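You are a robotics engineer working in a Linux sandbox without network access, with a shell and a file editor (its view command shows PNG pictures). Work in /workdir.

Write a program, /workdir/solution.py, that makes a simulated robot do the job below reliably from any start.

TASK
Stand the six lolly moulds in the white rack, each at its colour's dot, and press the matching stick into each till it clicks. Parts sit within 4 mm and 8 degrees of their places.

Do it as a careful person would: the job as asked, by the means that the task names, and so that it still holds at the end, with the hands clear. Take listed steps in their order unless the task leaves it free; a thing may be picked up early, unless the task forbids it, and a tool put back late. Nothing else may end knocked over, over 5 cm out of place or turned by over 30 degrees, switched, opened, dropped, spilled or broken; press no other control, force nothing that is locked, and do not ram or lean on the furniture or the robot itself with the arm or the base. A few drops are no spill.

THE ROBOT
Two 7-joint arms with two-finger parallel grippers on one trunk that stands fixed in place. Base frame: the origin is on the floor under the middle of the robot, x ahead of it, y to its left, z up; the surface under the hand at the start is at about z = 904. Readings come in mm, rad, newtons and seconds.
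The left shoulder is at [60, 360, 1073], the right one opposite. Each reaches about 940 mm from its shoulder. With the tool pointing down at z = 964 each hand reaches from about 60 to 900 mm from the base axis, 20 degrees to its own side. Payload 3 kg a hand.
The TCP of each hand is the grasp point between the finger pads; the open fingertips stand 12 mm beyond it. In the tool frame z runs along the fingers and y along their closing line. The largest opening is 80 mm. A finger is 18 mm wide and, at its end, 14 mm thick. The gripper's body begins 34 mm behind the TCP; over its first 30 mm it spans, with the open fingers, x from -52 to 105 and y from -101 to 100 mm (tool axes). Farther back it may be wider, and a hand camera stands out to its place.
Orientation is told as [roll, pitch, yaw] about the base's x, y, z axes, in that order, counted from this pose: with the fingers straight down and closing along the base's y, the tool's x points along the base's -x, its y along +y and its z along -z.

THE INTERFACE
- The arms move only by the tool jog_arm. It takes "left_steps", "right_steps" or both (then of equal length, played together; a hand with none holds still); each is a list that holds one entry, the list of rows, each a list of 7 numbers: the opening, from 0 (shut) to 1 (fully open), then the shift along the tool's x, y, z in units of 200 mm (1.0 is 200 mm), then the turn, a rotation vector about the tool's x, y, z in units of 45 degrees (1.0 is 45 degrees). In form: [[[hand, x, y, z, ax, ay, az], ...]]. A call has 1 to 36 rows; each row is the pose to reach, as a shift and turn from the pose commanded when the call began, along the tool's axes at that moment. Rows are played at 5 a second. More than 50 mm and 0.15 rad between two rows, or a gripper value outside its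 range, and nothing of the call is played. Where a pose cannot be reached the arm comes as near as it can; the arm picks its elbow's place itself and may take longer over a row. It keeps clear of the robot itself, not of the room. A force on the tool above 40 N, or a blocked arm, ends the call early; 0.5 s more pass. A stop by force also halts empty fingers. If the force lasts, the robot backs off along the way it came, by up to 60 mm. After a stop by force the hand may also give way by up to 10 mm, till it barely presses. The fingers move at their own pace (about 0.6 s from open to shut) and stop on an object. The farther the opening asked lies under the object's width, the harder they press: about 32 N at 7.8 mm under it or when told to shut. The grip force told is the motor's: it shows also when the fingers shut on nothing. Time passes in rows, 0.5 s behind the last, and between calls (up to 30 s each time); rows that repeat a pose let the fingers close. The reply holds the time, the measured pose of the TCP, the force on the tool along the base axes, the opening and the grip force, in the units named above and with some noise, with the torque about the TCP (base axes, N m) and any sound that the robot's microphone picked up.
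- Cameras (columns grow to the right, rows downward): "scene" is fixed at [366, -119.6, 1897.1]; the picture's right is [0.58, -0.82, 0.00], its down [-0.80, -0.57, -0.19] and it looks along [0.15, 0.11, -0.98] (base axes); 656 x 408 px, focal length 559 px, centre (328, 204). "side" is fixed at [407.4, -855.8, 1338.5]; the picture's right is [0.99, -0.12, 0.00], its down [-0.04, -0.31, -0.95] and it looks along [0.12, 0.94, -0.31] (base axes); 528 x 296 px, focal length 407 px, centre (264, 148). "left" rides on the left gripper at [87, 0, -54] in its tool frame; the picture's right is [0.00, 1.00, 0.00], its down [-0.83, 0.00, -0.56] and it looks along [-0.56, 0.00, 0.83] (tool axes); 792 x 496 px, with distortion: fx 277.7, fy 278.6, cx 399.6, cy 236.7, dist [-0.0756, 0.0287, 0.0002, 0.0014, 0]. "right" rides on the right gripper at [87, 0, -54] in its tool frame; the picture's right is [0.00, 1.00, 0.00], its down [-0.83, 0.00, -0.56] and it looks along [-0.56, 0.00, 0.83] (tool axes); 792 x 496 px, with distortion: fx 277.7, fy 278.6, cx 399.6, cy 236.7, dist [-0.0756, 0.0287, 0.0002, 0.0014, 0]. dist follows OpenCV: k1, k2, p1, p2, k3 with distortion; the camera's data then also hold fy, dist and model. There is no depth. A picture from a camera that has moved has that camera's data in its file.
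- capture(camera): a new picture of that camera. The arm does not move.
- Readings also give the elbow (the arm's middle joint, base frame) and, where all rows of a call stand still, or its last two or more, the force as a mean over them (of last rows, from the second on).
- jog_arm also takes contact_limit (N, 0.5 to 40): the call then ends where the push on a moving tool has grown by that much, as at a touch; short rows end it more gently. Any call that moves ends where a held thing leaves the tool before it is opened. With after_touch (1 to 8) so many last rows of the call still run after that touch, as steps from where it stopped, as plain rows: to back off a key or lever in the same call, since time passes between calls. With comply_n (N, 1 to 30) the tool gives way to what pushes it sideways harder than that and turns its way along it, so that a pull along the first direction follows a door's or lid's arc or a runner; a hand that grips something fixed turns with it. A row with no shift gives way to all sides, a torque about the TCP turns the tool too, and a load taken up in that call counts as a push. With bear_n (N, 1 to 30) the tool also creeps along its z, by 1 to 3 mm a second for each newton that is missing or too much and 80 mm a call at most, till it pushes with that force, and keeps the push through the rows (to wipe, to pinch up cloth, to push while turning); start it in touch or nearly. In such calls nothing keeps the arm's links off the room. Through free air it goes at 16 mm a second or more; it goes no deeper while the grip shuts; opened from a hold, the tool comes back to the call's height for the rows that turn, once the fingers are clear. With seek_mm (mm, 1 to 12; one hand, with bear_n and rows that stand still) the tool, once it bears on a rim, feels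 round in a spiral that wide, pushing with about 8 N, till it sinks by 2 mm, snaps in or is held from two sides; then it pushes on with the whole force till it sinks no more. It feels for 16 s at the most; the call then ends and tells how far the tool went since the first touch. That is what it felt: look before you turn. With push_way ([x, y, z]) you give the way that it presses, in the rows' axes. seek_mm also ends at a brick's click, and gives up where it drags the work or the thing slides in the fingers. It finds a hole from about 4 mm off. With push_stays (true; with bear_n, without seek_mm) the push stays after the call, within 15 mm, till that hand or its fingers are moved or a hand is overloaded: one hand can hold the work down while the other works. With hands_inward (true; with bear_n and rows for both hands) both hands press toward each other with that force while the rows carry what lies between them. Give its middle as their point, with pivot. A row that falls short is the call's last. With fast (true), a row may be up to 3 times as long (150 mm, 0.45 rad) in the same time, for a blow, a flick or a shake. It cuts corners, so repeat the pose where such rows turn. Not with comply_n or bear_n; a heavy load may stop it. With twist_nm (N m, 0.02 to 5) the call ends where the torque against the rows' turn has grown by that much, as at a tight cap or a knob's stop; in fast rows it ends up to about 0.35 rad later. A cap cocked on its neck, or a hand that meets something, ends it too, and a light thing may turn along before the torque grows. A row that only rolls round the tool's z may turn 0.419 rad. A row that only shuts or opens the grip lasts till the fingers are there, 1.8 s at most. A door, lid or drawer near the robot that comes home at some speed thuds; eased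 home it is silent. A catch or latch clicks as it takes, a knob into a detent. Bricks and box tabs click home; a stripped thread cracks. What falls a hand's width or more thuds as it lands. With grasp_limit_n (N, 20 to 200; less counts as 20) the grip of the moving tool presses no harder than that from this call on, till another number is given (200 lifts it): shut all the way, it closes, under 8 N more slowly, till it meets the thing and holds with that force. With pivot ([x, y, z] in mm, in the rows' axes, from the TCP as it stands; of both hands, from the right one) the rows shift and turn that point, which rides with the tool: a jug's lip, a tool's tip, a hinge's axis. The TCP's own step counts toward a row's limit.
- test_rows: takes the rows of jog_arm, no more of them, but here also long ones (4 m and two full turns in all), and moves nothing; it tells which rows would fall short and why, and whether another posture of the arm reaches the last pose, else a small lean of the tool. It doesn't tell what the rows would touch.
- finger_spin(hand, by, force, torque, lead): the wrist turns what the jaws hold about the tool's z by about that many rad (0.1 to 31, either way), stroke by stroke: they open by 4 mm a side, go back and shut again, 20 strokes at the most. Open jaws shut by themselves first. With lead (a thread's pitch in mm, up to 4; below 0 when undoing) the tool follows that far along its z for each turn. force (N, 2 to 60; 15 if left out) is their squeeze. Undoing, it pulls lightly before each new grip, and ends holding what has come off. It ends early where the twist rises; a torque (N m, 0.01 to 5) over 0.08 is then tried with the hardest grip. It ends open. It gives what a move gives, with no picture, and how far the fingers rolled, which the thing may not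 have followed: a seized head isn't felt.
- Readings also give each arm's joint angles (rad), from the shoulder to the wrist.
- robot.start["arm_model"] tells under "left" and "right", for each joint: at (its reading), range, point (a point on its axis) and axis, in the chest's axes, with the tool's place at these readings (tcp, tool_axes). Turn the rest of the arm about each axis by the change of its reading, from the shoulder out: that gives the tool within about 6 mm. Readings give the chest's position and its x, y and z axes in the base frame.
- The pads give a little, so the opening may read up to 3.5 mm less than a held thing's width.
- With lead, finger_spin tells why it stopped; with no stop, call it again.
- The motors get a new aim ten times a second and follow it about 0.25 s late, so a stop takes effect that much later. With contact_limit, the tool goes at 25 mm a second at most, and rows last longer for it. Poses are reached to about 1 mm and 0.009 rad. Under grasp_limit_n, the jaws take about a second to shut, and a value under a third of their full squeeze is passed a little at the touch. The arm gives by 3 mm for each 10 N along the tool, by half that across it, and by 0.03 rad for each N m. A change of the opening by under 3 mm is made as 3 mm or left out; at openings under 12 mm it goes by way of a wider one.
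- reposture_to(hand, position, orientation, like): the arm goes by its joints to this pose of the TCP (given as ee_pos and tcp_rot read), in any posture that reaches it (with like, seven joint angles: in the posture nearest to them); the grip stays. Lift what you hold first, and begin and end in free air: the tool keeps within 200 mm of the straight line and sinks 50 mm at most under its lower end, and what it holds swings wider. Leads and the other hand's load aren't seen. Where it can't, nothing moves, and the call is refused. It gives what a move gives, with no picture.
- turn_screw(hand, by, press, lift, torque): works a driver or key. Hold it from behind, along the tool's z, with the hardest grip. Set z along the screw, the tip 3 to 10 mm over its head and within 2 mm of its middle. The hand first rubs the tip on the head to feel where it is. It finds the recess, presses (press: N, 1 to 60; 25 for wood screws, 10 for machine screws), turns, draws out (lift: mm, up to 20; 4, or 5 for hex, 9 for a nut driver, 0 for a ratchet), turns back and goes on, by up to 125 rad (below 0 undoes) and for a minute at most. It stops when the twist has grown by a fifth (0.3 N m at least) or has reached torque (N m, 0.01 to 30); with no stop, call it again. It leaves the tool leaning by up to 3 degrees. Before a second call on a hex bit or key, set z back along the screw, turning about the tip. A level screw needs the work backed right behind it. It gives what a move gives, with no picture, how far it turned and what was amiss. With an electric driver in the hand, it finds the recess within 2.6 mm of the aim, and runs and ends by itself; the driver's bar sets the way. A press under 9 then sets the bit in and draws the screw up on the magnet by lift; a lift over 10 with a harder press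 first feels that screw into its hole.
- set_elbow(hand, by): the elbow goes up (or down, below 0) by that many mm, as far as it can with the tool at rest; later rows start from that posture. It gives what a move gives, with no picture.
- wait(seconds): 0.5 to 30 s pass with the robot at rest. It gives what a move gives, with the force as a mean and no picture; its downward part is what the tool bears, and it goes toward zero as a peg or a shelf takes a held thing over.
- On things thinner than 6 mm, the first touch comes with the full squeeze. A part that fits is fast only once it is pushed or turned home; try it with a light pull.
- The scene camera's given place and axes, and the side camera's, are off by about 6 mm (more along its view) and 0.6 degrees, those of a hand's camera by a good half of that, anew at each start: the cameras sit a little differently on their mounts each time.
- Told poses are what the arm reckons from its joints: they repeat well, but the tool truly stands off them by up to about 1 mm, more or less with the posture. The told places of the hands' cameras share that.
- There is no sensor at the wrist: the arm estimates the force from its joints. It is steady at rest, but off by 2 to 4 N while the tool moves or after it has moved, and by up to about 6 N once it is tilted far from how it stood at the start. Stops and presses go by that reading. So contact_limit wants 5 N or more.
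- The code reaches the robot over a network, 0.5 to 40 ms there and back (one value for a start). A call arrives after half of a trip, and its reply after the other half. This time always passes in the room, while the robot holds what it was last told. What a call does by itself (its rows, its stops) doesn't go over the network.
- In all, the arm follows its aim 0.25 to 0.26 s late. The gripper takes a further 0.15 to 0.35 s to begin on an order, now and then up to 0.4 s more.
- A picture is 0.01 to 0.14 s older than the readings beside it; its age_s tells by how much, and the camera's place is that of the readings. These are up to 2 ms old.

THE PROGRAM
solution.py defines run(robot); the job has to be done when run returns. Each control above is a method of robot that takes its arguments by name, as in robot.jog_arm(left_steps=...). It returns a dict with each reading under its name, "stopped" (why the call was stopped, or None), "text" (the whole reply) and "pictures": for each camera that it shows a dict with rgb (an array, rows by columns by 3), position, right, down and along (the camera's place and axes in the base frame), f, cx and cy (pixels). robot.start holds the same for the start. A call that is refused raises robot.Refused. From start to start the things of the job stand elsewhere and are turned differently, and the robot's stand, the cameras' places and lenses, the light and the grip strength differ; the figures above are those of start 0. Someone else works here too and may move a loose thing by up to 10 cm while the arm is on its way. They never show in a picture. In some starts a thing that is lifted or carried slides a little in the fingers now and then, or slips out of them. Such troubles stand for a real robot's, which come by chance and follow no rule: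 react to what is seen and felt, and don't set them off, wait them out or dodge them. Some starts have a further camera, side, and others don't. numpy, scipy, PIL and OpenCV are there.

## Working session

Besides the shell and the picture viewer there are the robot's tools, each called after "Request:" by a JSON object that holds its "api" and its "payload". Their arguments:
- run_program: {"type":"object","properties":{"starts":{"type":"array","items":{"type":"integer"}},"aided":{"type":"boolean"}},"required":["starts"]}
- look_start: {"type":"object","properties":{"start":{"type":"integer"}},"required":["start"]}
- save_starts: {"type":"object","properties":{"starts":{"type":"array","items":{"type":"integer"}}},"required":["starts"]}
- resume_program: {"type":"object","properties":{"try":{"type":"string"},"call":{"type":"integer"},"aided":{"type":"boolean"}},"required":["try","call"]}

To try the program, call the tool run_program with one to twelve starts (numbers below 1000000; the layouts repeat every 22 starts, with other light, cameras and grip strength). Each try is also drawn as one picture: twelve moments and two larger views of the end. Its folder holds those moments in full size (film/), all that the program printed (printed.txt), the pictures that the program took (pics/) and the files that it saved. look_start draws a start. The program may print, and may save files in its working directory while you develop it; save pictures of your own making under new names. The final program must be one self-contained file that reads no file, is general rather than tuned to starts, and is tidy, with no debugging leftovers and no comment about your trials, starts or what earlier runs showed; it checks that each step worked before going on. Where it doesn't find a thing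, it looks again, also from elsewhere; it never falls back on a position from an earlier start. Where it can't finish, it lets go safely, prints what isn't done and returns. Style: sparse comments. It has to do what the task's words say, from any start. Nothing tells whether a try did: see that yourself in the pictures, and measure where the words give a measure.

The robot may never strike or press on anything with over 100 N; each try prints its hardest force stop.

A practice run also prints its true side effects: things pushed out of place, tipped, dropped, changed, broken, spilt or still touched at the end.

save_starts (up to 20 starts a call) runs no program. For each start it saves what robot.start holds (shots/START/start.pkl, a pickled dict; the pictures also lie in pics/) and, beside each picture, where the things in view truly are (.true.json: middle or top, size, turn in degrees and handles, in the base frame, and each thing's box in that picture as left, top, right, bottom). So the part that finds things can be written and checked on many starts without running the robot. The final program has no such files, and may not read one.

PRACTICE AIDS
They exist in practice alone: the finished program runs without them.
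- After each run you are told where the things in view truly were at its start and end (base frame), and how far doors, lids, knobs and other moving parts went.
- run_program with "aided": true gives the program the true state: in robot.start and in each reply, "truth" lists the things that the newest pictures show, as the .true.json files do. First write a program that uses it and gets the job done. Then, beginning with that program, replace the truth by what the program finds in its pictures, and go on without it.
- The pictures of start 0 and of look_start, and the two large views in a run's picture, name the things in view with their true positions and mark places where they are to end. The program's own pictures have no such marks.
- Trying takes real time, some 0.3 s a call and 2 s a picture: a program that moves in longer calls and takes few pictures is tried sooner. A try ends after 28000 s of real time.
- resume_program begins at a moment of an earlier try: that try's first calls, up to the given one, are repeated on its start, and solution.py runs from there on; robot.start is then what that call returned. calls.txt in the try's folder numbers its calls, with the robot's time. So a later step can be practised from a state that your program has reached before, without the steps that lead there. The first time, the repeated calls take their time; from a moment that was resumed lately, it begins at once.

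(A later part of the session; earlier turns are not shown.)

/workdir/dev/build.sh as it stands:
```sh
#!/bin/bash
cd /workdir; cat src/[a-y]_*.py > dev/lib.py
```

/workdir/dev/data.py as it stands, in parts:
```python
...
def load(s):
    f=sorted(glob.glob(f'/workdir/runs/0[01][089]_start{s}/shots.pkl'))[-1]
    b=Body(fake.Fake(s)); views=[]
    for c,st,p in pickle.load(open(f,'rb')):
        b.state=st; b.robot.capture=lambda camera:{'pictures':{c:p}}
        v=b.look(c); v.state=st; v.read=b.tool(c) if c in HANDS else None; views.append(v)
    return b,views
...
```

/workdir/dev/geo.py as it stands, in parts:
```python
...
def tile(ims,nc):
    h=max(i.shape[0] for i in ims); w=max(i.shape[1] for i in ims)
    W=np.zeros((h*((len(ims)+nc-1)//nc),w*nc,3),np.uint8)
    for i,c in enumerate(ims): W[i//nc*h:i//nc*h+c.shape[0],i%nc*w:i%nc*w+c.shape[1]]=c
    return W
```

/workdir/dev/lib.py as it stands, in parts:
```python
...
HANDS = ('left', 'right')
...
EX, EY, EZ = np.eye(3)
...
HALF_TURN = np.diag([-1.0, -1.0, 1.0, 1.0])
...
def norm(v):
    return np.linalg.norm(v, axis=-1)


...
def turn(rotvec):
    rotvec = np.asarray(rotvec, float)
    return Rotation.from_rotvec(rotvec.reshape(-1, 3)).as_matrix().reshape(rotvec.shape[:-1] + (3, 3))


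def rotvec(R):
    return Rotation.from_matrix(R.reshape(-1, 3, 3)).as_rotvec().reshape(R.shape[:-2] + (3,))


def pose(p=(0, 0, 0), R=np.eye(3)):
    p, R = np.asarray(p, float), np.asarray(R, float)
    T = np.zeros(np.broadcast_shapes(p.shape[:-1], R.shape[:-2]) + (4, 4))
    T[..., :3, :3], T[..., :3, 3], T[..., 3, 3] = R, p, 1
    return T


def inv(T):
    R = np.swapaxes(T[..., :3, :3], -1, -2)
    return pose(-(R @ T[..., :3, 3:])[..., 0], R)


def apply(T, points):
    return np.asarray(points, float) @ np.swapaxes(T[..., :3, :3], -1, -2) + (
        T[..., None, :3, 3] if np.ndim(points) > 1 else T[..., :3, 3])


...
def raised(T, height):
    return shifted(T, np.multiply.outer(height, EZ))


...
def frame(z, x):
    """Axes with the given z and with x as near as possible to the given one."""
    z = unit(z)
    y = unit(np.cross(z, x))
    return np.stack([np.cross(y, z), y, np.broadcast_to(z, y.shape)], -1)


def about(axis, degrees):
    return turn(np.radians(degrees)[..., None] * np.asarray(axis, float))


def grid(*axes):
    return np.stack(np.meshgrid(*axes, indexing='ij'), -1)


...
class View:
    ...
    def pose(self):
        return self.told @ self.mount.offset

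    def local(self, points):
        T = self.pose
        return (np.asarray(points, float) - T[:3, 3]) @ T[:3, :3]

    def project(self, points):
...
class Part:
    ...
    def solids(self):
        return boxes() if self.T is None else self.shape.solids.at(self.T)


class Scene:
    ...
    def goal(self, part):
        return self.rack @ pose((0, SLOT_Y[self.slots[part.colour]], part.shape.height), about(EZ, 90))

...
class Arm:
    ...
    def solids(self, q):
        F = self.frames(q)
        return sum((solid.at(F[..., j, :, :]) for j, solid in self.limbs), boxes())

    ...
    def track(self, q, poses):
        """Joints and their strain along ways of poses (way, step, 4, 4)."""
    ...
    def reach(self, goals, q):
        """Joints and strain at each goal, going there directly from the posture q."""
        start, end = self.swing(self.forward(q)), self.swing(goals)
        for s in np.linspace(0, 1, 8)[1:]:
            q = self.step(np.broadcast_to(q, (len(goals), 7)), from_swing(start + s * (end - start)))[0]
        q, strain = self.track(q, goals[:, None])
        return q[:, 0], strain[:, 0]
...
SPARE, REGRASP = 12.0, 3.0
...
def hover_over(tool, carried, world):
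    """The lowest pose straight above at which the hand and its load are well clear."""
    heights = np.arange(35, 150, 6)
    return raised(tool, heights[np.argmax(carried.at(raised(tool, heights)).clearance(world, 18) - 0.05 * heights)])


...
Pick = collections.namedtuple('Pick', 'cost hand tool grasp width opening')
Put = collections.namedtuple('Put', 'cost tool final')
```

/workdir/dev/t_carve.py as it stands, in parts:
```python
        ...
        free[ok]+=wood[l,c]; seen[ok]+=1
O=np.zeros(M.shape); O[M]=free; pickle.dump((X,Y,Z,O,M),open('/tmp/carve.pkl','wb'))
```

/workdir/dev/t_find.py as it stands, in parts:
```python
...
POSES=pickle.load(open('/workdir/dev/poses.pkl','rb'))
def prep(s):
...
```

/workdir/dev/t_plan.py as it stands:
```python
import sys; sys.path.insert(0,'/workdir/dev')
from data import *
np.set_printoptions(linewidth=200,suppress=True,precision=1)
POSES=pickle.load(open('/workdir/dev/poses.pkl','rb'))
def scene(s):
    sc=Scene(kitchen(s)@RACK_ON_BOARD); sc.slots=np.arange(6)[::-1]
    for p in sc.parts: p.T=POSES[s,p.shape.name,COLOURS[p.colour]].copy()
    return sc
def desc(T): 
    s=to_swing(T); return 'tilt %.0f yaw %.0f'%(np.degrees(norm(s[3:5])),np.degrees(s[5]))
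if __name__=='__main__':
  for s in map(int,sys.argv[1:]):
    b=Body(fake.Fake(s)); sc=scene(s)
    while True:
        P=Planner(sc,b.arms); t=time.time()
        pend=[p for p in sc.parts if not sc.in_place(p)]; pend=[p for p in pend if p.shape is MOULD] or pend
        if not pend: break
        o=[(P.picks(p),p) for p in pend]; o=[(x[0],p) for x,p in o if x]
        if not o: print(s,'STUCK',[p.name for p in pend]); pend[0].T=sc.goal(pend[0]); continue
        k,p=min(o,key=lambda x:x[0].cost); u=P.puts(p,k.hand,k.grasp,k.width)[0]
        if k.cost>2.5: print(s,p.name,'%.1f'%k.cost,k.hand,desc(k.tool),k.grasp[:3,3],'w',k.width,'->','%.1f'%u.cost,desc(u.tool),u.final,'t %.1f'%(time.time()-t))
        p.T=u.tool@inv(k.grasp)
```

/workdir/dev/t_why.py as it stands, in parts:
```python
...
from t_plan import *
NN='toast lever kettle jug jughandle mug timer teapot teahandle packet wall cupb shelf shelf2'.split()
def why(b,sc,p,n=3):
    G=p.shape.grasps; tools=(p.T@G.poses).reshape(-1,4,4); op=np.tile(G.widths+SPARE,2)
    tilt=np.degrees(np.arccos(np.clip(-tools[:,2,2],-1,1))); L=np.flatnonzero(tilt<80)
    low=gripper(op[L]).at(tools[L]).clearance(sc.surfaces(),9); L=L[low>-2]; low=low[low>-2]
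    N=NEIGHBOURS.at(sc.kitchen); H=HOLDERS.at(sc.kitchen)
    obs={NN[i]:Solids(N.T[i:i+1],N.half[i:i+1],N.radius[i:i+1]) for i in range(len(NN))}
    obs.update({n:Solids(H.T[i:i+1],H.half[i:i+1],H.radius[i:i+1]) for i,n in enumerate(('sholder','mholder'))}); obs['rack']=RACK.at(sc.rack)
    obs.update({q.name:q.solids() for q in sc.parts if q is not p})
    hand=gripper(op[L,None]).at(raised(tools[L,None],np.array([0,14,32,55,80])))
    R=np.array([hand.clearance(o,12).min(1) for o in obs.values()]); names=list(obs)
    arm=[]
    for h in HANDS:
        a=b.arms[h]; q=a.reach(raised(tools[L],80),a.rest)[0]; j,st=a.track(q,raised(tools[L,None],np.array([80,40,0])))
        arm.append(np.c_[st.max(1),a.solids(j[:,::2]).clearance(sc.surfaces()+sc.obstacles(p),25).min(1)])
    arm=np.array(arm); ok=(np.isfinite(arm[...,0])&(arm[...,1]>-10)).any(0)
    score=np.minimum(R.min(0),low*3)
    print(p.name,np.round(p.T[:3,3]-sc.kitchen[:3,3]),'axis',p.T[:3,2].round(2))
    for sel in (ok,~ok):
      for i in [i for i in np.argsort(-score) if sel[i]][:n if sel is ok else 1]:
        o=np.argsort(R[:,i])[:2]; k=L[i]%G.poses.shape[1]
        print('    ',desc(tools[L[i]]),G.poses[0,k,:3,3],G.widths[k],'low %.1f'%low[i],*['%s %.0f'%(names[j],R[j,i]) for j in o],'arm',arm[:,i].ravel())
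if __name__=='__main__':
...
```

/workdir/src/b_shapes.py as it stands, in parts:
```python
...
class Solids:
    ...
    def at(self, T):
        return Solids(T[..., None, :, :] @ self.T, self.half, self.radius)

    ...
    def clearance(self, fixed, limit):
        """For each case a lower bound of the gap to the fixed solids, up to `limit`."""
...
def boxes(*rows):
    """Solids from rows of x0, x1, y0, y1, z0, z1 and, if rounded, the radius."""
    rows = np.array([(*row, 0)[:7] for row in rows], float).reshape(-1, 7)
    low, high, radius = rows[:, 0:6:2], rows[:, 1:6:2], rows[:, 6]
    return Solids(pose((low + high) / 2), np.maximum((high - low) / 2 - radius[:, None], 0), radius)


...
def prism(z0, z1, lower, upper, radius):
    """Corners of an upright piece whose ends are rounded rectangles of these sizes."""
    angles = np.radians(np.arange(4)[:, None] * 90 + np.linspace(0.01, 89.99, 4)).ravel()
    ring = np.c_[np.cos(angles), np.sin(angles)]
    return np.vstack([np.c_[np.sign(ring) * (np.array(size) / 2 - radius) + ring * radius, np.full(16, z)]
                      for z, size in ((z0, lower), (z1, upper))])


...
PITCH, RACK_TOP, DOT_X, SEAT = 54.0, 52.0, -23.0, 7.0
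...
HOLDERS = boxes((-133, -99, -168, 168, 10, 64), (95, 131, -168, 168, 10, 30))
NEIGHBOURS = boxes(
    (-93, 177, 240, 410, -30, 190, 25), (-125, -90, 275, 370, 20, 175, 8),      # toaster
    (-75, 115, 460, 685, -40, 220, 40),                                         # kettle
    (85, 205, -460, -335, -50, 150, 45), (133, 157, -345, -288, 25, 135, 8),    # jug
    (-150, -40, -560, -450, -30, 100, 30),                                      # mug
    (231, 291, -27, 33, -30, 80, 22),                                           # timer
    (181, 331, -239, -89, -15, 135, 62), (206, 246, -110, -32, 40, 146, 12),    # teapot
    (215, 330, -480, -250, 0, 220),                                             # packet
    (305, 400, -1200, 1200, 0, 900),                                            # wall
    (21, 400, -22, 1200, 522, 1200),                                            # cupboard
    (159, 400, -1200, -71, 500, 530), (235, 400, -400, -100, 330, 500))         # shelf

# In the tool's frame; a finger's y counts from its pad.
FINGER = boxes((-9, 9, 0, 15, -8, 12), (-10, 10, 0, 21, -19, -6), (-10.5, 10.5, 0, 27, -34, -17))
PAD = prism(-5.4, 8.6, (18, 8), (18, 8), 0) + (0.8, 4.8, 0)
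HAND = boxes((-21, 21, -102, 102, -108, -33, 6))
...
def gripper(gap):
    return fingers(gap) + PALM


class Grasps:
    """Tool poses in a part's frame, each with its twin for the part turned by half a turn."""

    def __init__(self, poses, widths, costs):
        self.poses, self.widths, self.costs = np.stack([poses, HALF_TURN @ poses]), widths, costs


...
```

View /workdir/v/a.png

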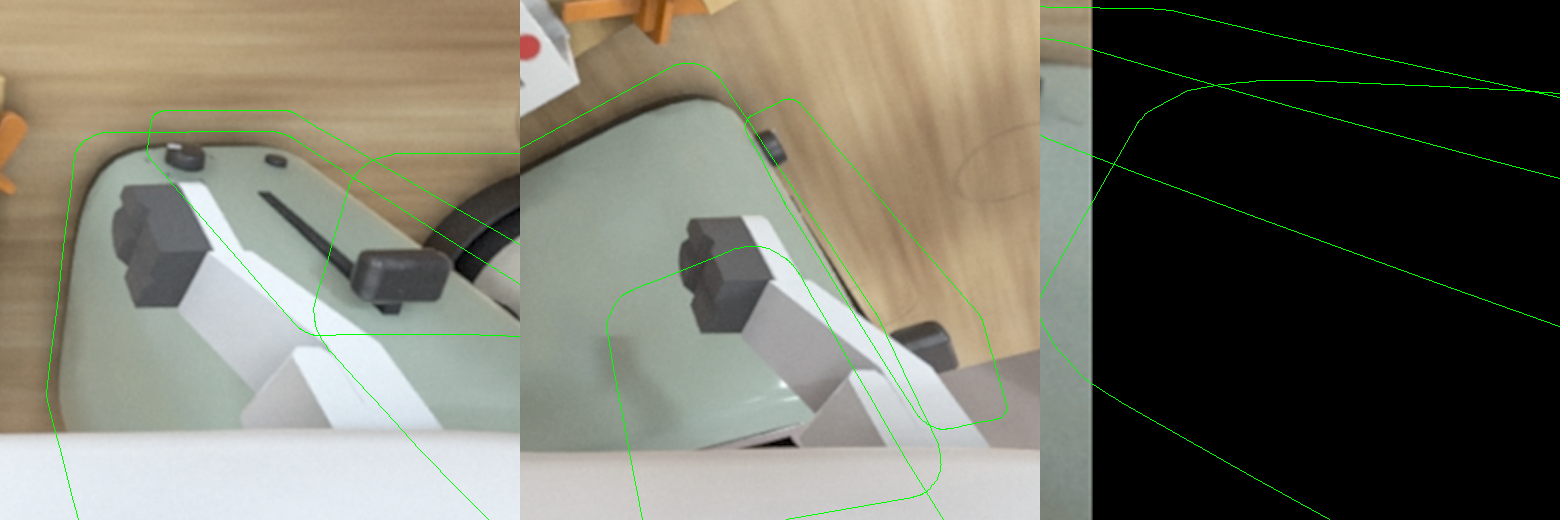

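```bash
cd /workdir; python3 - <<'E'
import sys; sys.path.insert(0,'dev')
from t_find import *
from scipy.optimize import least_squares
b,V,R,K,S=prep(2)
def px(i,q,P=(-70,310,100),mm=170,size=520):
    v=V[i]; P=apply(K,P); c=v.project(P); rr=mm*v.focal[0]/norm(v.local(P)); return np.array(q)/(size/2/rr)+c-rr
for name,a,c in (('lever',(400,275),(405,340)),('lever tip',(402,255),(418,335)),('knob',(185,155),(252,146))):
    r=least_squares(lambda p:np.r_[V[3].project(apply(K,p))-px(3,a),V[2].project(apply(K,p))-px(2,c)],[-100,320,100.]); print(name,r.x,r.fun)
X,Y,Z,O,M=pickle.load(open('/tmp/carve.pkl','rb'))
for z in (8,20,52,92,132,160):
    k=list(Z).index(z); occ=(O[:,:,k]<3)&M[:,:,k]
    print(z,[int(Y[(Y>100)&occ[list(X).index(x)]].min(initial=999)) for x in (-86,-82,-74,-62,-50,-30,30,110,130,142,154,162,170)],[int(X[occ[:,list(Y).index(y)]].min()) for y in (260,272,284,296,324,360)])
E
```

```text
lever [-107.2  326.2  154.7] [-1.2 -2.  -0.4  2.9]
lever tip [-114.1  327.7  152.5] [-0.5 -0.8 -0.2  1.2]
knob [-98.9 295.4  36.1] [ 0.1  0.1  0.  -0.1]
8 [276, 264, 256, 252, 248, 248, 244, 248, 252, 252, 256, 260, 268] [-78, -82, -90, -90, -90, -86]
20 [264, 256, 252, 244, 244, 244, 240, 244, 248, 248, 252, 260, 268] [-82, -90, -90, -90, -90, -94]
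52 [256, 256, 248, 248, 244, 244, 240, 244, 248, 252, 256, 260, 268] [-90, -98, -98, -98, -94, -94]
92 [260, 248, 232, 228, 248, 244, 240, 244, 248, 252, 252, 260, 268] [-86, -86, -90, -90, -90, -94]
132 [256, 248, 224, 220, 224, 244, 240, 244, 248, 252, 256, 260, 268] [-86, -86, -90, -90, -90, -94]
160 [244, 244, 232, 236, 228, 228, 240, 244, 244, 252, 256, 264, 272] [-86, -86, -90, -90, -114, -90]
```

```bash
cd /workdir; python3 - <<'E'
s=open('src/b_shapes.py').read()
old=s[s.index('NEIGHBOURS = boxes('):s.index("# In the tool's frame")]
new='''NEIGHBOURS = boxes(
    (-91, 177, 241, 409, -50, 198, 40),                                         # toaster
    (-120, -88, 303, 349, 141, 167, 5), (-103, -88, 282, 309, 23, 50, 4),       # its lever and knob
    (-75, 115, 460, 685, -40, 220, 40),                                         # kettle
    (85, 205, -460, -338, -50, 160, 42), (137, 153, -345, -288, 28, 137, 7),    # jug and handle
    (-150, -40, -560, -450, -30, 100, 30),                                      # mug
    (231, 293, -27, 35, 0, 80, 25),                                             # timer
    (186, 328, -234, -92, -10, 134, 70),                                        # teapot
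    (210, 246, -110, -32, 40, 146, 14), (255, 300, -290, -220, 25, 128, 12),    # its spout and handle
    (244, 330, -410, -290, 0, 210),                                             # packet
    (305, 400, -1200, 1200, 0, 900),                                            # wall
    (21, 400, -22, 1200, 522, 1200),                                            # cupboard
    (159, 400, -1200, -71, 500, 530), (235, 400, -400, -100, 330, 500))         # shelf

'''
s=s.replace(old,new)
old=s[s.index('class Grasps'):]
new='''SPARE = 12.0
SKEWS = grid([0, -11, 11, -22, 22, -34, 34], [0, -9, 9, -20, 20]).reshape(-1, 2)[1:]
Holds = collections.namedtuple('Holds', 'poses widths margins costs')


def twins(poses):
    """Tool poses in a part's frame, and the same for the part turned by half a turn."""
    return np.stack([poses, HALF_TURN @ poses])


class Shape:
    """A kind of part. Its z runs from the closed end or the blade to the mouth or the handle; x is the wide way."""

    def __init__(self, name, height, pieces, solids, rests, slabs):
        self.name, self.height, self.pieces, self.solids = name, height, pieces, solids
        self.corners = np.vstack(pieces)
        self.rests = np.array([about(axis, -tilt) for axis, tilt in rests])
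        points = np.random.default_rng(0).uniform((-34, -26, -58), (34, 26, 58), (6000, 3))
        distance = solids.distance(points)
        self.core, self.shell = points[distance < 0][:70], points[(distance > 5) & (distance < 10)][:90]
        self.holds = Holds(*map(np.concatenate, zip(*(self.holds_on(*slab) for slab in slabs))))

    def holds_on(self, slab, closing, points, margin, cost):
        """The holds at these points that pinch the slab and keep `margin` off the rest of the part."""
        ways = about(closing, np.arange(0, 360, 15)) @ np.roll(closing, 1)
        poses = pose(grid(*points).reshape(-1, 1, 3), frame(ways, np.cross(closing, ways))).reshape(-1, 4, 4)
        pad = apply(poses, grid(np.linspace(-8, 8, 17), [0], np.linspace(-5, 11, 17)).reshape(-1, 3))
        covered = (slab.distance(pad.reshape(-1, 3)) < 0).reshape(len(poses), -1).mean(1)
        width = 2 * abs(slab.half[0] @ closing)
        free = gripper(width + 2 * margin).at(poses).clearance(self.solids, 9) > margin - 0.2
        good = np.flatnonzero(free & (covered > 0.15))
        return poses[good], np.full(len(good), width), np.full(len(good), margin), cost + 2 * (1 - covered[good]) ** 2

    def lying(self, rests, step):
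        return (about(EZ, np.arange(0, 360, step))[:, None] @ self.rests[rests]).reshape(-1, 3, 3)


TUBE, TUBE_LEVELS = boxes((-19.5, 19.5, -11.5, 11.5, -40, 40)), (30, 21, 5, -12, -28)
MOULD = Shape(
    'mould', SEAT + 40, [prism(-39.8, 39.7, (32.8, 17), (38.7, 22.7), 3)],
    boxes((-17.5, 17.5, -9.5, 9.5, -40, -13, 2), (-18.5, 18.5, -10.5, 10.5, -17, 17, 2),
          (-19.5, 19.5, -11.5, 11.5, 13, 40, 2)),
    rests=((EX, 88), (EX, 0), (EY, 88), (EX, 180)),
    slabs=((TUBE, EY, ([0], [0], TUBE_LEVELS), 3, 0), (TUBE, EY, ([-12, 12], [0], TUBE_LEVELS), 3, 0.5),
           (TUBE, EX, ([0], [-8.5, 0, 8.5], TUBE_LEVELS), 3, 0.3)))

HANDLE, CAP = boxes((-9, 9, -6, 6, 7, 45)), boxes((-22, 22, -14, 14, 3.4, 7.3))
BLADE, PLUG = boxes((-5.3, 5.3, -1.5, 1.5, -47, -3)), boxes((-15.2, 15.2, -7.8, 7.8, -3.8, 4, 1))
HANDLE_END = [(40 + 7 * np.sin(a), 4 + 14 * np.cos(a)) for a in np.radians([0, 30, 60, 90])]
CAP_BORDER = ([-12, 0, 12], [20.5, 21.5], [5.35]), ([28], [-6, 0, 6], [5.35]), ([-24.5, 24.5], [14, 18], [5.35])
STICK = Shape(
    'stick', SEAT + 77,
    [prism(-46.8, -3, (10.6, 3), (10.6, 3), 1), prism(-3.8, 4, (30.4, 15.6), (30.4, 15.6), 2),
     prism(3.5, 7.3, (43.8, 27.8), (43.8, 27.8), 5),
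     np.vstack([prism(6, z, (18, 12), (width, 12), 2) for z, width in HANDLE_END])],
    BLADE + PLUG + CAP + boxes((-9, 9, -6, 6, 4, 47, 3)),
    rests=((EX, 102), (EX, 0), (EY, 111)),
    slabs=((HANDLE, EY, ([0], [0], [23, 28, 36]), 3, 0), (HANDLE, EY, ([-5, 5], [0], [23, 28]), 3, 0.3),
           (HANDLE, EX, ([0], [-7, -4, 0, 4, 7], [22, 27, 34]), 3, 0.3),
           (BLADE, EX, ([0], [-3, 3], [-22, -36]), 3, 1), (BLADE, EY, ([0], [0], [-22, -38]), 3, 0.8),
           *((CAP, closing, points, 0.5, 1.5) for closing in (EZ, -EZ) for points in CAP_BORDER)))


'''
s=s.replace(old,new)
open('src/b_shapes.py','w').write(s)
E
cat > src/f_plan.py <<'E'
# ---------------------------------------------------------------- planning

REGRASP = 3.0
Pick = collections.namedtuple('Pick', 'cost hand tool hold width opening')
Put = collections.namedtuple('Put', 'cost tool final')


def crowding(room, least, ample):
    return np.where(room < least, np.inf, (1 - room / ample) ** 2)


def hover_over(tool, carried, world):
    """The lowest pose straight above at which the hand and its load are well clear."""
    heights = np.arange(35, 150, 6)
    return raised(tool, heights[np.argmax(carried.at(raised(tool, heights)).clearance(world, 18) - 0.05 * heights)])


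class Planner:
    """Rates holds, and chains them by way of stops on the free counter where one hold won't do."""

    def __init__(self, scene, arms):
        self.scene, self.arms, self.tables = scene, arms, {}

    def rate(self, part, tools, openings, extra=0.0):
        """For each hand the cost of coming straight down to each of the tool poses."""
        surfaces, obstacles, cases = self.scene.surfaces(), self.scene.obstacles(part), tools.shape[:-2]
        tools, openings = tools.reshape(-1, 4, 4), np.broadcast_to(openings, cases).ravel()
        tilt = np.arccos(np.clip(-tools[:, 2, 2], -1, 1))
        costs = np.broadcast_to(extra, (2,) + cases).reshape(2, -1) + np.where(tilt < 1.4, tilt ** 2, np.inf)
        live = np.flatnonzero(np.isfinite(costs.min(0)))
        costs[:, live] += crowding(gripper(openings[live]).at(tools[live]).clearance(surfaces, 4), 0.5, 4)
        room = np.full(len(tools), 12.0)
        for height in (0, 14, 32, 55, 80):
            live = np.flatnonzero(np.isfinite(costs.min(0)) & (room >= 1.5))
            hand = gripper(openings[live]).at(raised(tools[live], height))
            room[live] = np.minimum(room[live], hand.clearance(obstacles, 12))
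        costs += 8 * crowding(room, 1.5, 12)
        for row, arm in zip(costs, self.arms.values()):
            live, others = np.split(np.argsort(row), [min(np.isfinite(row).sum(), 1200)])
            row[others] = np.inf
            if len(live):
                q = arm.reach(raised(tools[live], 70), arm.rest)[0]
                joints, strain = arm.track(q, raised(tools[live, None], np.array([70, 35, 0])))
                free = arm.solids(joints[:, ::2]).clearance(surfaces + obstacles, 25).min(1)
                row[live] += 2 * strain.max(1) + 3 * crowding(free, 3, 25)
        return costs.reshape((2,) + cases)

    def rate_holds(self, part, T):
        holds = part.shape.holds
        return self.rate(part, T @ twins(holds.poses), holds.widths + SPARE).min(1)

    def stops(self, part):
        """Poses on the free counter in which the part may be put down for a new hold."""
        poses, things = [], self.scene.obstacles(part)
        R = part.shape.lying([0], 20) if part.shape is STICK else np.vstack(
            [part.shape.lying([0], 30), part.shape.lying([1], 22.5)[:8]])
        for side in (-1, 0, 1):
            spots = grid(np.arange(-300, -205, 15), side * 120 + np.arange(-60, 61, 20), [0]).reshape(-1, 3)
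            room = np.minimum(things.distance(apply(self.scene.kitchen, spots + 20 * EZ)), 125)
            spot = spots[np.argmax(room - 0.1 * norm(spots - (-260, side * 120, 0)))]
            lowest = (R[:, 2] @ part.shape.corners.T).min(1)
            poses.append(self.scene.kitchen @ pose(spot - np.outer(lowest, EZ), R))
        poses = np.vstack(poses)
        return poses[part.shape.solids.at(poses).clearance(things, 30) > 20]

    def onward(self, part):
        """The cost of finishing from each hold in each hand, the stops, and the cost of finishing from those."""
        if part not in self.tables:
            stops, holds = self.stops(part), part.shape.holds
            costs = np.array([self.rate_holds(part, T) for T in stops]).reshape(len(stops), 2, len(holds.costs))
            held = self.rate_holds(part, self.scene.goal(part)) + holds.costs
            for _ in range(3):
                values = REGRASP + (costs + held).min((1, 2))
                held = np.minimum(held, (costs + values[:, None, None]).min(0, initial=np.inf) + holds.costs)
            self.tables[part] = held, stops, values
        return self.tables[part]

    def options(self, part, held, skews):
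        """Picks with the fingers turned by the skews off the holds; closing, they turn the part."""
        holds, angles = part.shape.holds, np.radians(np.abs(skews))[:, None, None]
        skewed = pose(R=about(EZ, skews[:, 0]) @ about(EX, skews[:, 1]))
        tools = twins(holds.poses) @ skewed[:, None, None]
        openings = np.minimum(holds.widths / np.cos(angles).prod(-1) + 18 * np.tan(angles).sum(-1) + SPARE, 80)
        costs = self.rate(part, part.T @ tools, openings,
                          held[:, None, None] + 8 * norm(angles) + 1.0 * angles.any(-1))
        picks = []
        for index in np.argsort(costs, None)[:min(np.isfinite(costs).sum(), 400)]:
            hand, skew, twin, k = np.unravel_index(index, costs.shape)
            tool, opening = tools[skew, twin, k], openings[skew, 0, k]
            if gripper(opening).at(tool).clearance(part.shape.solids, 4) > holds.margins[k] - 0.5:
                picks.append(Pick(costs.flat[index], HANDS[hand], part.T @ tool, twins(holds.poses[k])[twin],
                                  holds.widths[k], opening))
        return picks

    def picks(self, part, thorough):
        """Ways to take the part, best first."""
        held = self.onward(part)[0] if thorough else (
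            self.rate_holds(part, self.scene.goal(part)) + part.shape.holds.costs)
        picks = self.options(part, held, np.zeros((1, 2)))
        if thorough and (not picks or picks[0].cost > held.min() + 3):
            picks += self.options(part, held, SKEWS)
        return sorted(picks, key=lambda pick: pick.cost)

    def puts(self, part, hand, hold, width):
        """Ways to put the held part down, best first."""
        def rated(T, values, final):
            tools = T[:, None] @ twins(hold)
            costs = self.rate(part, tools, width + SPARE, values[:, None])[HANDS.index(hand)]
            return [Put(costs[k], tools[k], final) for k in zip(*np.nonzero(np.isfinite(costs)))]

        puts = rated(self.scene.goal(part)[None], np.zeros(1), True)
        if not any(put.cost < REGRASP + 1 for put in puts):
            _, stops, values = self.onward(part)
            puts += rated(stops, np.minimum(values, 50), False)
        return sorted(puts, key=lambda put: put.cost)


E
python3 - <<'E'
s=open('/workdir/dev/t_plan.py').read()
old=s[s.index("        o=[(P.picks"):]
new='''        for th in (False,True):
            o=[(P.picks(p,th),p) for p in pend]; o=[(x[0],p) for x,p in o if x]
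            if o and min(x[0].cost for x in o)<4: break
        if not o: print(s,'STUCK',[p.name for p in pend]); pend[0].T=sc.goal(pend[0]); continue
        k,p=min(o,key=lambda x:x[0].cost); u=P.puts(p,k.hand,k.hold,k.width)[0]; n+=1
        sk=np.degrees(rotvec((inv(p.T@k.hold)@k.tool)[:3,:3]))[[2,0]].round()
        cl=gripper(k.opening).at(k.tool).clearance(sc.obstacles(p),12)
        if k.cost>5.5: print(s,p.name,'%.1f'%k.cost,k.hand[0],desc(k.tool),k.hold[:3,3],'w',k.width,sk if sk.any() else '','cl %.0f'%cl,'->','%.1f'%u.cost,desc(u.tool),'F'*u.final,flush=True)
        p.T=u.tool@inv(k.hold)
    print(s,'moves',n,'time %.0f'%(time.time()-t0))
'''
s=s.replace(old,new).replace("sc=scene(s)\n","sc=scene(s); n=0; t0=time.time()\n")
open('/workdir/dev/t_plan.py','w').write(s)
E
bash dev/build.sh; export OMP_NUM_THREADS=1; python3 -c "
import sys; sys.path.insert(0,'dev')
from lib import *
for s in (MOULD,STICK): print(np.unique(s.holds.widths,return_counts=True))
"; timeout 560 python3 dev/t_plan.py 0 1 2 5 > /tmp/f1.txt 2>&1 &  timeout 560 python3 dev/t_plan.py 7 9 12 16 > /tmp/f2.txt 2>&1; wait; cat /tmp/f1.txt /tmp/f2.txt
```

```text
(array([23., 39.]), array([164, 223]))
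(array([ 3. ,  3.9, 10.6, 12. , 18. ]), array([ 30,  86,  56,  73, 179]))
0 yellow mould 8.1 l tilt 14 yaw -166 [  0.    8.5 -28. ] w 39.0  cl 12 -> 7.6 tilt 17 yaw -0 
0 red stick 15.7 r tilt 13 yaw 15 [-12.   21.5   5.3] w 3.9  cl 4 -> 9.2 tilt 12 yaw 20 
0 red stick 6.1 r tilt 27 yaw 110 [ 0.  7. 22.] w 18.0  cl 12 -> 5.3 tilt 75 yaw 180 F
0 orange stick 16.6 r tilt 16 yaw 90 [  0.   3. -36.] w 10.6 [-0.  9.] cl 2 -> 6.3 tilt 12 yaw -30 
0 moves 17 time 20
1 orange mould 12.9 r tilt 3 yaw -91 [0.  8.5 5. ] w 39.0  cl 3 -> 7.5 tilt 2 yaw 90 
1 STUCK ['yellow mould']
1 STUCK ['orange stick']
1 moves 13 time 21
2 green stick 9.5 r tilt 12 yaw -4 [ 0.  20.5  5.3] w 3.9  cl 9 -> 6.3 tilt 12 yaw 80 
2 orange stick 13.9 r tilt 14 yaw 56 [ 0.  21.5  5.3] w 3.9  cl 3 -> 6.3 tilt 12 yaw 80 
2 red stick 15.3 r tilt 4 yaw 6 [ 0.  21.5  5.3] w 3.9 [ 0. -9.] cl 8 -> 9.4 tilt 12 yaw -160 
2 red stick 6.3 r tilt 27 yaw 110 [ 0.  7. 27.] w 18.0  cl 12 -> 5.3 tilt 75 yaw 180 F
2 moves 16 time 22
5 STUCK ['orange mould', 'yellow mould', 'purple mould']
5 STUCK ['yellow mould', 'purple mould']
5 STUCK ['purple mould']
5 orange stick 8.9 r tilt 18 yaw -142 [  0.   3. -36.] w 10.6  cl 10 -> 6.4 tilt 18 yaw -10 
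5 red stick 15.5 r tilt 4 yaw -2 [12.  21.5  5.3] w 3.9 [-0. -9.] cl 7 -> 9.4 tilt 12 yaw -40 
5 red stick 6.3 l tilt 27 yaw -130 [ 0.  7. 27.] w 18.0  cl 12 -> 5.3 tilt 75 yaw 180 F
5 moves 12 time 39
7 STUCK ['yellow mould']
7 red stick 6.8 l tilt 27 yaw 177 [ 0.  7. 22.] w 18.0  cl 9 -> 5.3 tilt 75 yaw 180 F
7 yellow stick 8.3 r tilt 12 yaw -37 [ 0.  20.5  5.3] w 3.9  cl 12 -> 5.8 tilt 12 yaw 140 
7 green stick 11.9 r tilt 13 yaw 3 [ 0.  20.5  5.3] w 3.9 [-11.  -0.] cl 9 -> 6.3 tilt 12 yaw 160 
7 orange stick 15.4 l tilt 22 yaw 5 [12.  21.5  5.3] w 3.9 [-11.  -9.] cl 5 -> 6.3 tilt 12 yaw 180 
7 moves 15 time 32
9 orange mould 14.9 r tilt 2 yaw 75 [  0.    8.5 -12. ] w 39.0 [34. -0.] cl 7 -> 7.5 tilt 2 yaw 30 
9 green stick 10.6 l tilt 49 yaw -150 [24.5 18.   5.3] w 3.9  cl 12 -> 6.9 tilt 46 yaw 5 
9 red stick 14.5 r tilt 12 yaw -13 [ 0.  20.5  5.3] w 3.9  cl 5 -> 9.2 tilt 12 yaw 20 
9 red stick 6.1 r tilt 27 yaw 110 [ 0.  7. 22.] w 18.0  cl 12 -> 5.3 tilt 75 yaw 180 F
9 orange stick 18.7 r tilt 14 yaw 29 [-12.   21.5   5.3] w 3.9 [22.  9.] cl 2 -> 6.4 tilt 19 yaw -22 
9 moves 17 time 20
12 STUCK ['orange mould']
12 yellow stick 10.6 l tilt 60 yaw -173 [24.5 18.   5.3] w 3.9  cl 12 -> 6.6 tilt 32 yaw 23 
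12 orange stick 18.1 r tilt 38 yaw 74 [24.5 18.   5.3] w 3.9 [-34.  19.] cl 9 -> 7.6 tilt 61 yaw 167 
12 moves 13 time 10
16 purple mould 8.1 l tilt 15 yaw -176 [  0.    8.5 -28. ] w 39.0  cl 12 -> 7.6 tilt 17 yaw -0 
16 yellow mould 10.3 l tilt 21 yaw 80 [12.  0.  5.] w 23.0 [11. -9.] cl 6 -> 3.6 tilt 45 yaw 0 
16 blue stick 13.5 l tilt 4 yaw 12 [ 0.  21.5  5.3] w 3.9 [-0.  9.] cl 6 -> 6.3 tilt 12 yaw -100 
16 red stick 14.0 r tilt 12 yaw 13 [ 0.  20.5  5.3] w 3.9  cl 6 -> 9.4 tilt 12 yaw 20 
16 red stick 6.3 r tilt 27 yaw 110 [ 0.  7. 27.] w 18.0  cl 12 -> 5.3 tilt 75 yaw 180 F
16 moves 18 time 33
```

```bash
cd /workdir; python3 - <<'E'
s=open('/workdir/dev/t_why.py').read()
s=s.replace("NN='toast lever kettle jug jughandle mug timer teapot teahandle packet wall cupb shelf shelf2'","NN='toast lever knob kettle jug jughandle mug timer teapot spout teahandle packet wall cupb shelf shelf2'")
s=s.replace("G=p.shape.grasps; tools=(p.T@G.poses).reshape(-1,4,4); op=np.tile(G.widths+SPARE,2)","""G=p.shape.holds; SK=np.vstack([[0,0],SKEWS]); ang=np.radians(np.abs(SK))[:,None,None]
    tools=p.T@twins(G.poses)@pose(R=about(EZ,SK[:,0])@about(EX,SK[:,1]))[:,None,None]; sh=tools.shape[:3]
    op=np.broadcast_to(np.minimum(G.widths/np.cos(ang).prod(-1)+18*np.tan(ang).sum(-1)+SPARE,80),sh).ravel(); tools=tools.reshape(-1,4,4)""")
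s=s.replace("L=L[low>-2]; low=low[low>-2]","L=L[low>0]; low=low[low>0]; c=gripper(op[L]).at(tools[L]).clearance(sc.obstacles(p),9)>-12; L=L[c]; low=low[c]; c=gripper(op[L]).at(tools[L]).clearance(p.solids(),3)>0; L=L[c]; low=low[c]")
s=s.replace("k=L[i]%G.poses.shape[1]","sk,_,k=np.unravel_index(L[i],sh)").replace("G.poses[0,k,:3,3],","G.poses[k,:3,3],SK[sk],")
s=s.replace("score=np.minimum(R.min(0),low*3)","score=np.minimum(R.min(0),low*5)-.01*np.abs(SK[np.unravel_index(L,sh)[0]]).sum(1)")
s=s.replace("ok=(np.isfinite(arm[...,0])&(arm[...,1]>-10)).any(0)","ok=(np.isfinite(arm[...,0])&(arm[...,1]>3)).any(0)")
s=s.replace("[:n if sel is ok else 1]","[:2]")
open('/workdir/dev/t_why.py','w').write(s)
E
python3 dev/t_why.py 1,mould,yellow 1,stick,orange 5,mould,orange 5,mould,yellow 5,mould,purple 7,mould,yellow 19,mould,yellow 12,mould,orange 19,mould,orange 20,mould,orange
```

```text
1 yellow mould [180. 209.  10.] axis [0.7 0.7 0. ]
     tilt 24 yaw 86 [  0.    8.5 -12. ] [-34 -20] 39.0 low 3.5 mholder 12 toast 12 arm [  inf -54.6   inf  25. ]
     tilt 24 yaw 86 [0.  8.5 5. ] [-34 -20] 39.0 low 3.8 toast 9 lever 12 arm [inf 25. inf 25.]
1 orange stick [-112.  216.   23.] axis [-0.9 -0.3 -0.3]
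     tilt 20 yaw 89 [28.   0.   5.3] [22  0] 3.9 low 9.0 toast 12 lever 12 arm [inf 25.  0. 25.]
     tilt 20 yaw 89 [28.   6.   5.3] [22  0] 3.9 low 9.0 toast 12 lever 12 arm [inf 25.  0. 25.]
5 orange mould [ 141. -242.   18.] axis [ 0.1 -1.  -0. ]
     tilt 30 yaw 61 [12.  0.  5.] [34  0] 23.0 low 2.9 toast 12 lever 12 arm [   inf -116.2    0.    25. ]
     tilt 15 yaw 61 [ 12.   0. -12.] [34  0] 23.0 low 9.0 toast 12 lever 12 arm [   inf -124.4    0.    25. ]
     tilt 23 yaw -107 [-12.   0.   5.] [ 22 -20] 23.0 low 2.8 jughandle 11 toast 12 arm [   inf -115.8    inf   25. ]
     tilt 23 yaw -107 [-12.   0. -12.] [ 22 -20] 23.0 low 2.8 rack 9 toast 12 arm [ inf -93.  inf  25.]
5 yellow mould [178. 223.  10.] axis [0.5 0.9 0. ]
     tilt 17 yaw 82 [  0.    8.5 -28. ] [-22   0] 39.0 low 1.6 mholder 3 toast 4 arm [  inf -41.7   inf  25. ]
     tilt 46 yaw -106 [  0.   -8.5 -12. ] [-11   9] 39.0 low 1.8 toast 2 mholder 3 arm [   inf -128.     inf  -26.8]
5 purple mould [207.  85.  18.] axis [ 1. -0.  0.]
     tilt 29 yaw -158 [ 12.   0. -28.] [-22   9] 23.0 low 9.0 toast 12 lever 12 arm [ inf 25.   0.1 17.7]
     tilt 31 yaw -169 [ 12.   0. -12.] [-11   9] 23.0 low 9.0 mholder 11 toast 12 arm [ inf 16.8  0.4 13.3]
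     tilt 1 yaw -2 [  0.   0. -28.] [0 0] 23.0 low 4.9 toast 12 lever 12 arm [  inf -70.2   inf -14.1]
     tilt 16 yaw 178 [  0.   0. -12.] [0 0] 23.0 low 3.2 toast 12 lever 12 arm [  inf -21.1   inf -61.8]
7 yellow mould [ 77. 206.  44.] axis [-0.   0.4  0.9]
     tilt 44 yaw 86 [ 0.  0. 21.] [22 20] 23.0 low 9.0 mholder 9 toast 10 arm [ inf  5.3  0.8 25. ]
     tilt 59 yaw 81 [-12.   0.  30.] [22 20] 23.0 low 4.2 mholder 8 toast 12 arm [ inf 25.   0.5 25. ]
     tilt 55 yaw 82 [-12.   0.  30.] [34  0] 23.0 low 9.0 toast 12 lever 12 arm [   inf -121.3    inf    1.7]
     tilt 48 yaw 79 [-12.   0.  21.] [34  9] 23.0 low 9.0 toast 12 lever 12 arm [inf 25. inf 25.]
19 yellow mould [121. 213.  39.] axis [0.  0.4 0.9]
     tilt 43 yaw 88 [ 0.   8.5 30. ] [-11  20] 39.0 low 9.0 toast 1 red mould 5 arm [ inf  4.3  0.3 23.1]
     tilt 43 yaw 88 [ 0.   8.5 21. ] [-11  20] 39.0 low 9.0 red mould -1 mholder 2 arm [ inf  0.8  0.2 17.6]
     tilt 32 yaw 111 [  0.    8.5 -12. ] [-22 -20] 39.0 low 9.0 mholder 10 rack 11 arm [  inf -42.1   inf  25. ]
     tilt 35 yaw 86 [ 0.   8.5 21. ] [ 0 -9] 39.0 low 9.0 mholder 8 toast 9 arm [  inf -22.6   inf  25. ]
12 orange mould [ 129. -239.   18.] axis [ 0.1 -1.   0. ]
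     tilt 25 yaw -97 [-12.   0.   5.] [ 11 -20] 23.0 low 2.8 toast 12 lever 12 arm [  inf -19.5   0.8  25. ]
     tilt 17 yaw 59 [12.  0.  5.] [34  0] 23.0 low 7.5 toast 12 lever 12 arm [  inf -53.2   0.   25. ]
     tilt 14 yaw -108 [-12.   0.   5.] [22 -9] 23.0 low 9.0 toast 12 lever 12 arm [  inf -99.4   inf  25. ]
     tilt 17 yaw -109 [-12.   0.   5.] [22  0] 23.0 low 9.0 rack 11 toast 12 arm [  inf -91.4   inf  25. ]
19 orange mould [ 116. -245.   10.] axis [ 0.4 -0.9 -0. ]
     tilt 5 yaw -103 [  0.    8.5 -12. ] [34  0] 39.0 low 2.4 jughandle 11 toast 12 arm [  inf -94.3   0.5  25. ]
     tilt 10 yaw 76 [  0.   -8.5 -12. ] [34 -9] 39.0 low 2.1 teapot 10 jug 12 arm [   inf -120.7    0.    25. ]
     tilt 10 yaw -104 [  0.    8.5 -12. ] [34  9] 39.0 low 2.1 teapot 10 toast 12 arm [   inf -109.2    inf   25. ]
     tilt 10 yaw -104 [0.  8.5 5. ] [34  9] 39.0 low 1.9 toast 12 lever 12 arm [   inf -102.2    inf   25. ]
20 orange mould [ 124. -245.   10.] axis [-0.2 -1.   0. ]
     tilt 16 yaw 58 [  0.   -8.5 -12. ] [22  0] 39.0 low 1.8 toast 12 lever 12 arm [  inf -86.8   0.   25. ]
     tilt 3 yaw 58 [  0.   -8.5 -12. ] [22  0] 39.0 low 4.4 jughandle 8 toast 12 arm [  inf -94.7   0.   25. ]
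     tilt 3 yaw -111 [  0.    8.5 -12. ] [11  0] 39.0 low 4.4 teapot 9 jughandle 10 arm [  inf -87.6   inf  25. ]
     tilt 16 yaw -111 [0.  8.5 5. ] [11  0] 39.0 low 4.3 teapot 9 jughandle 12 arm [  inf -74.3   inf  25. ]
```

```bash
cd /workdir; python3 - <<'E'
import sys; sys.path.insert(0,'dev')
from t_find import *
ims=[]
for s,k,c in ((1,'mould','yellow'),(5,'mould','yellow'),(7,'mould','yellow'),(19,'mould','yellow'),(5,'mould','orange'),(1,'stick','orange')):
    b,V,R,K,S=prep(s); v=V[4]; c=v.project(POSES[s,k,c][:3,3]); rr=75; kk=2.6
    ims.append(cv2.warpAffine(np.ascontiguousarray(v.rgb[...,::-1]),np.array([[kk,0,-(c[0]-rr)*kk],[0,kk,-(c[1]-rr)*kk]]),(390,390),flags=cv2.INTER_CUBIC))
cv2.imwrite('v/a.png',tile(ims,3))
E
```

```text
(no output)
```

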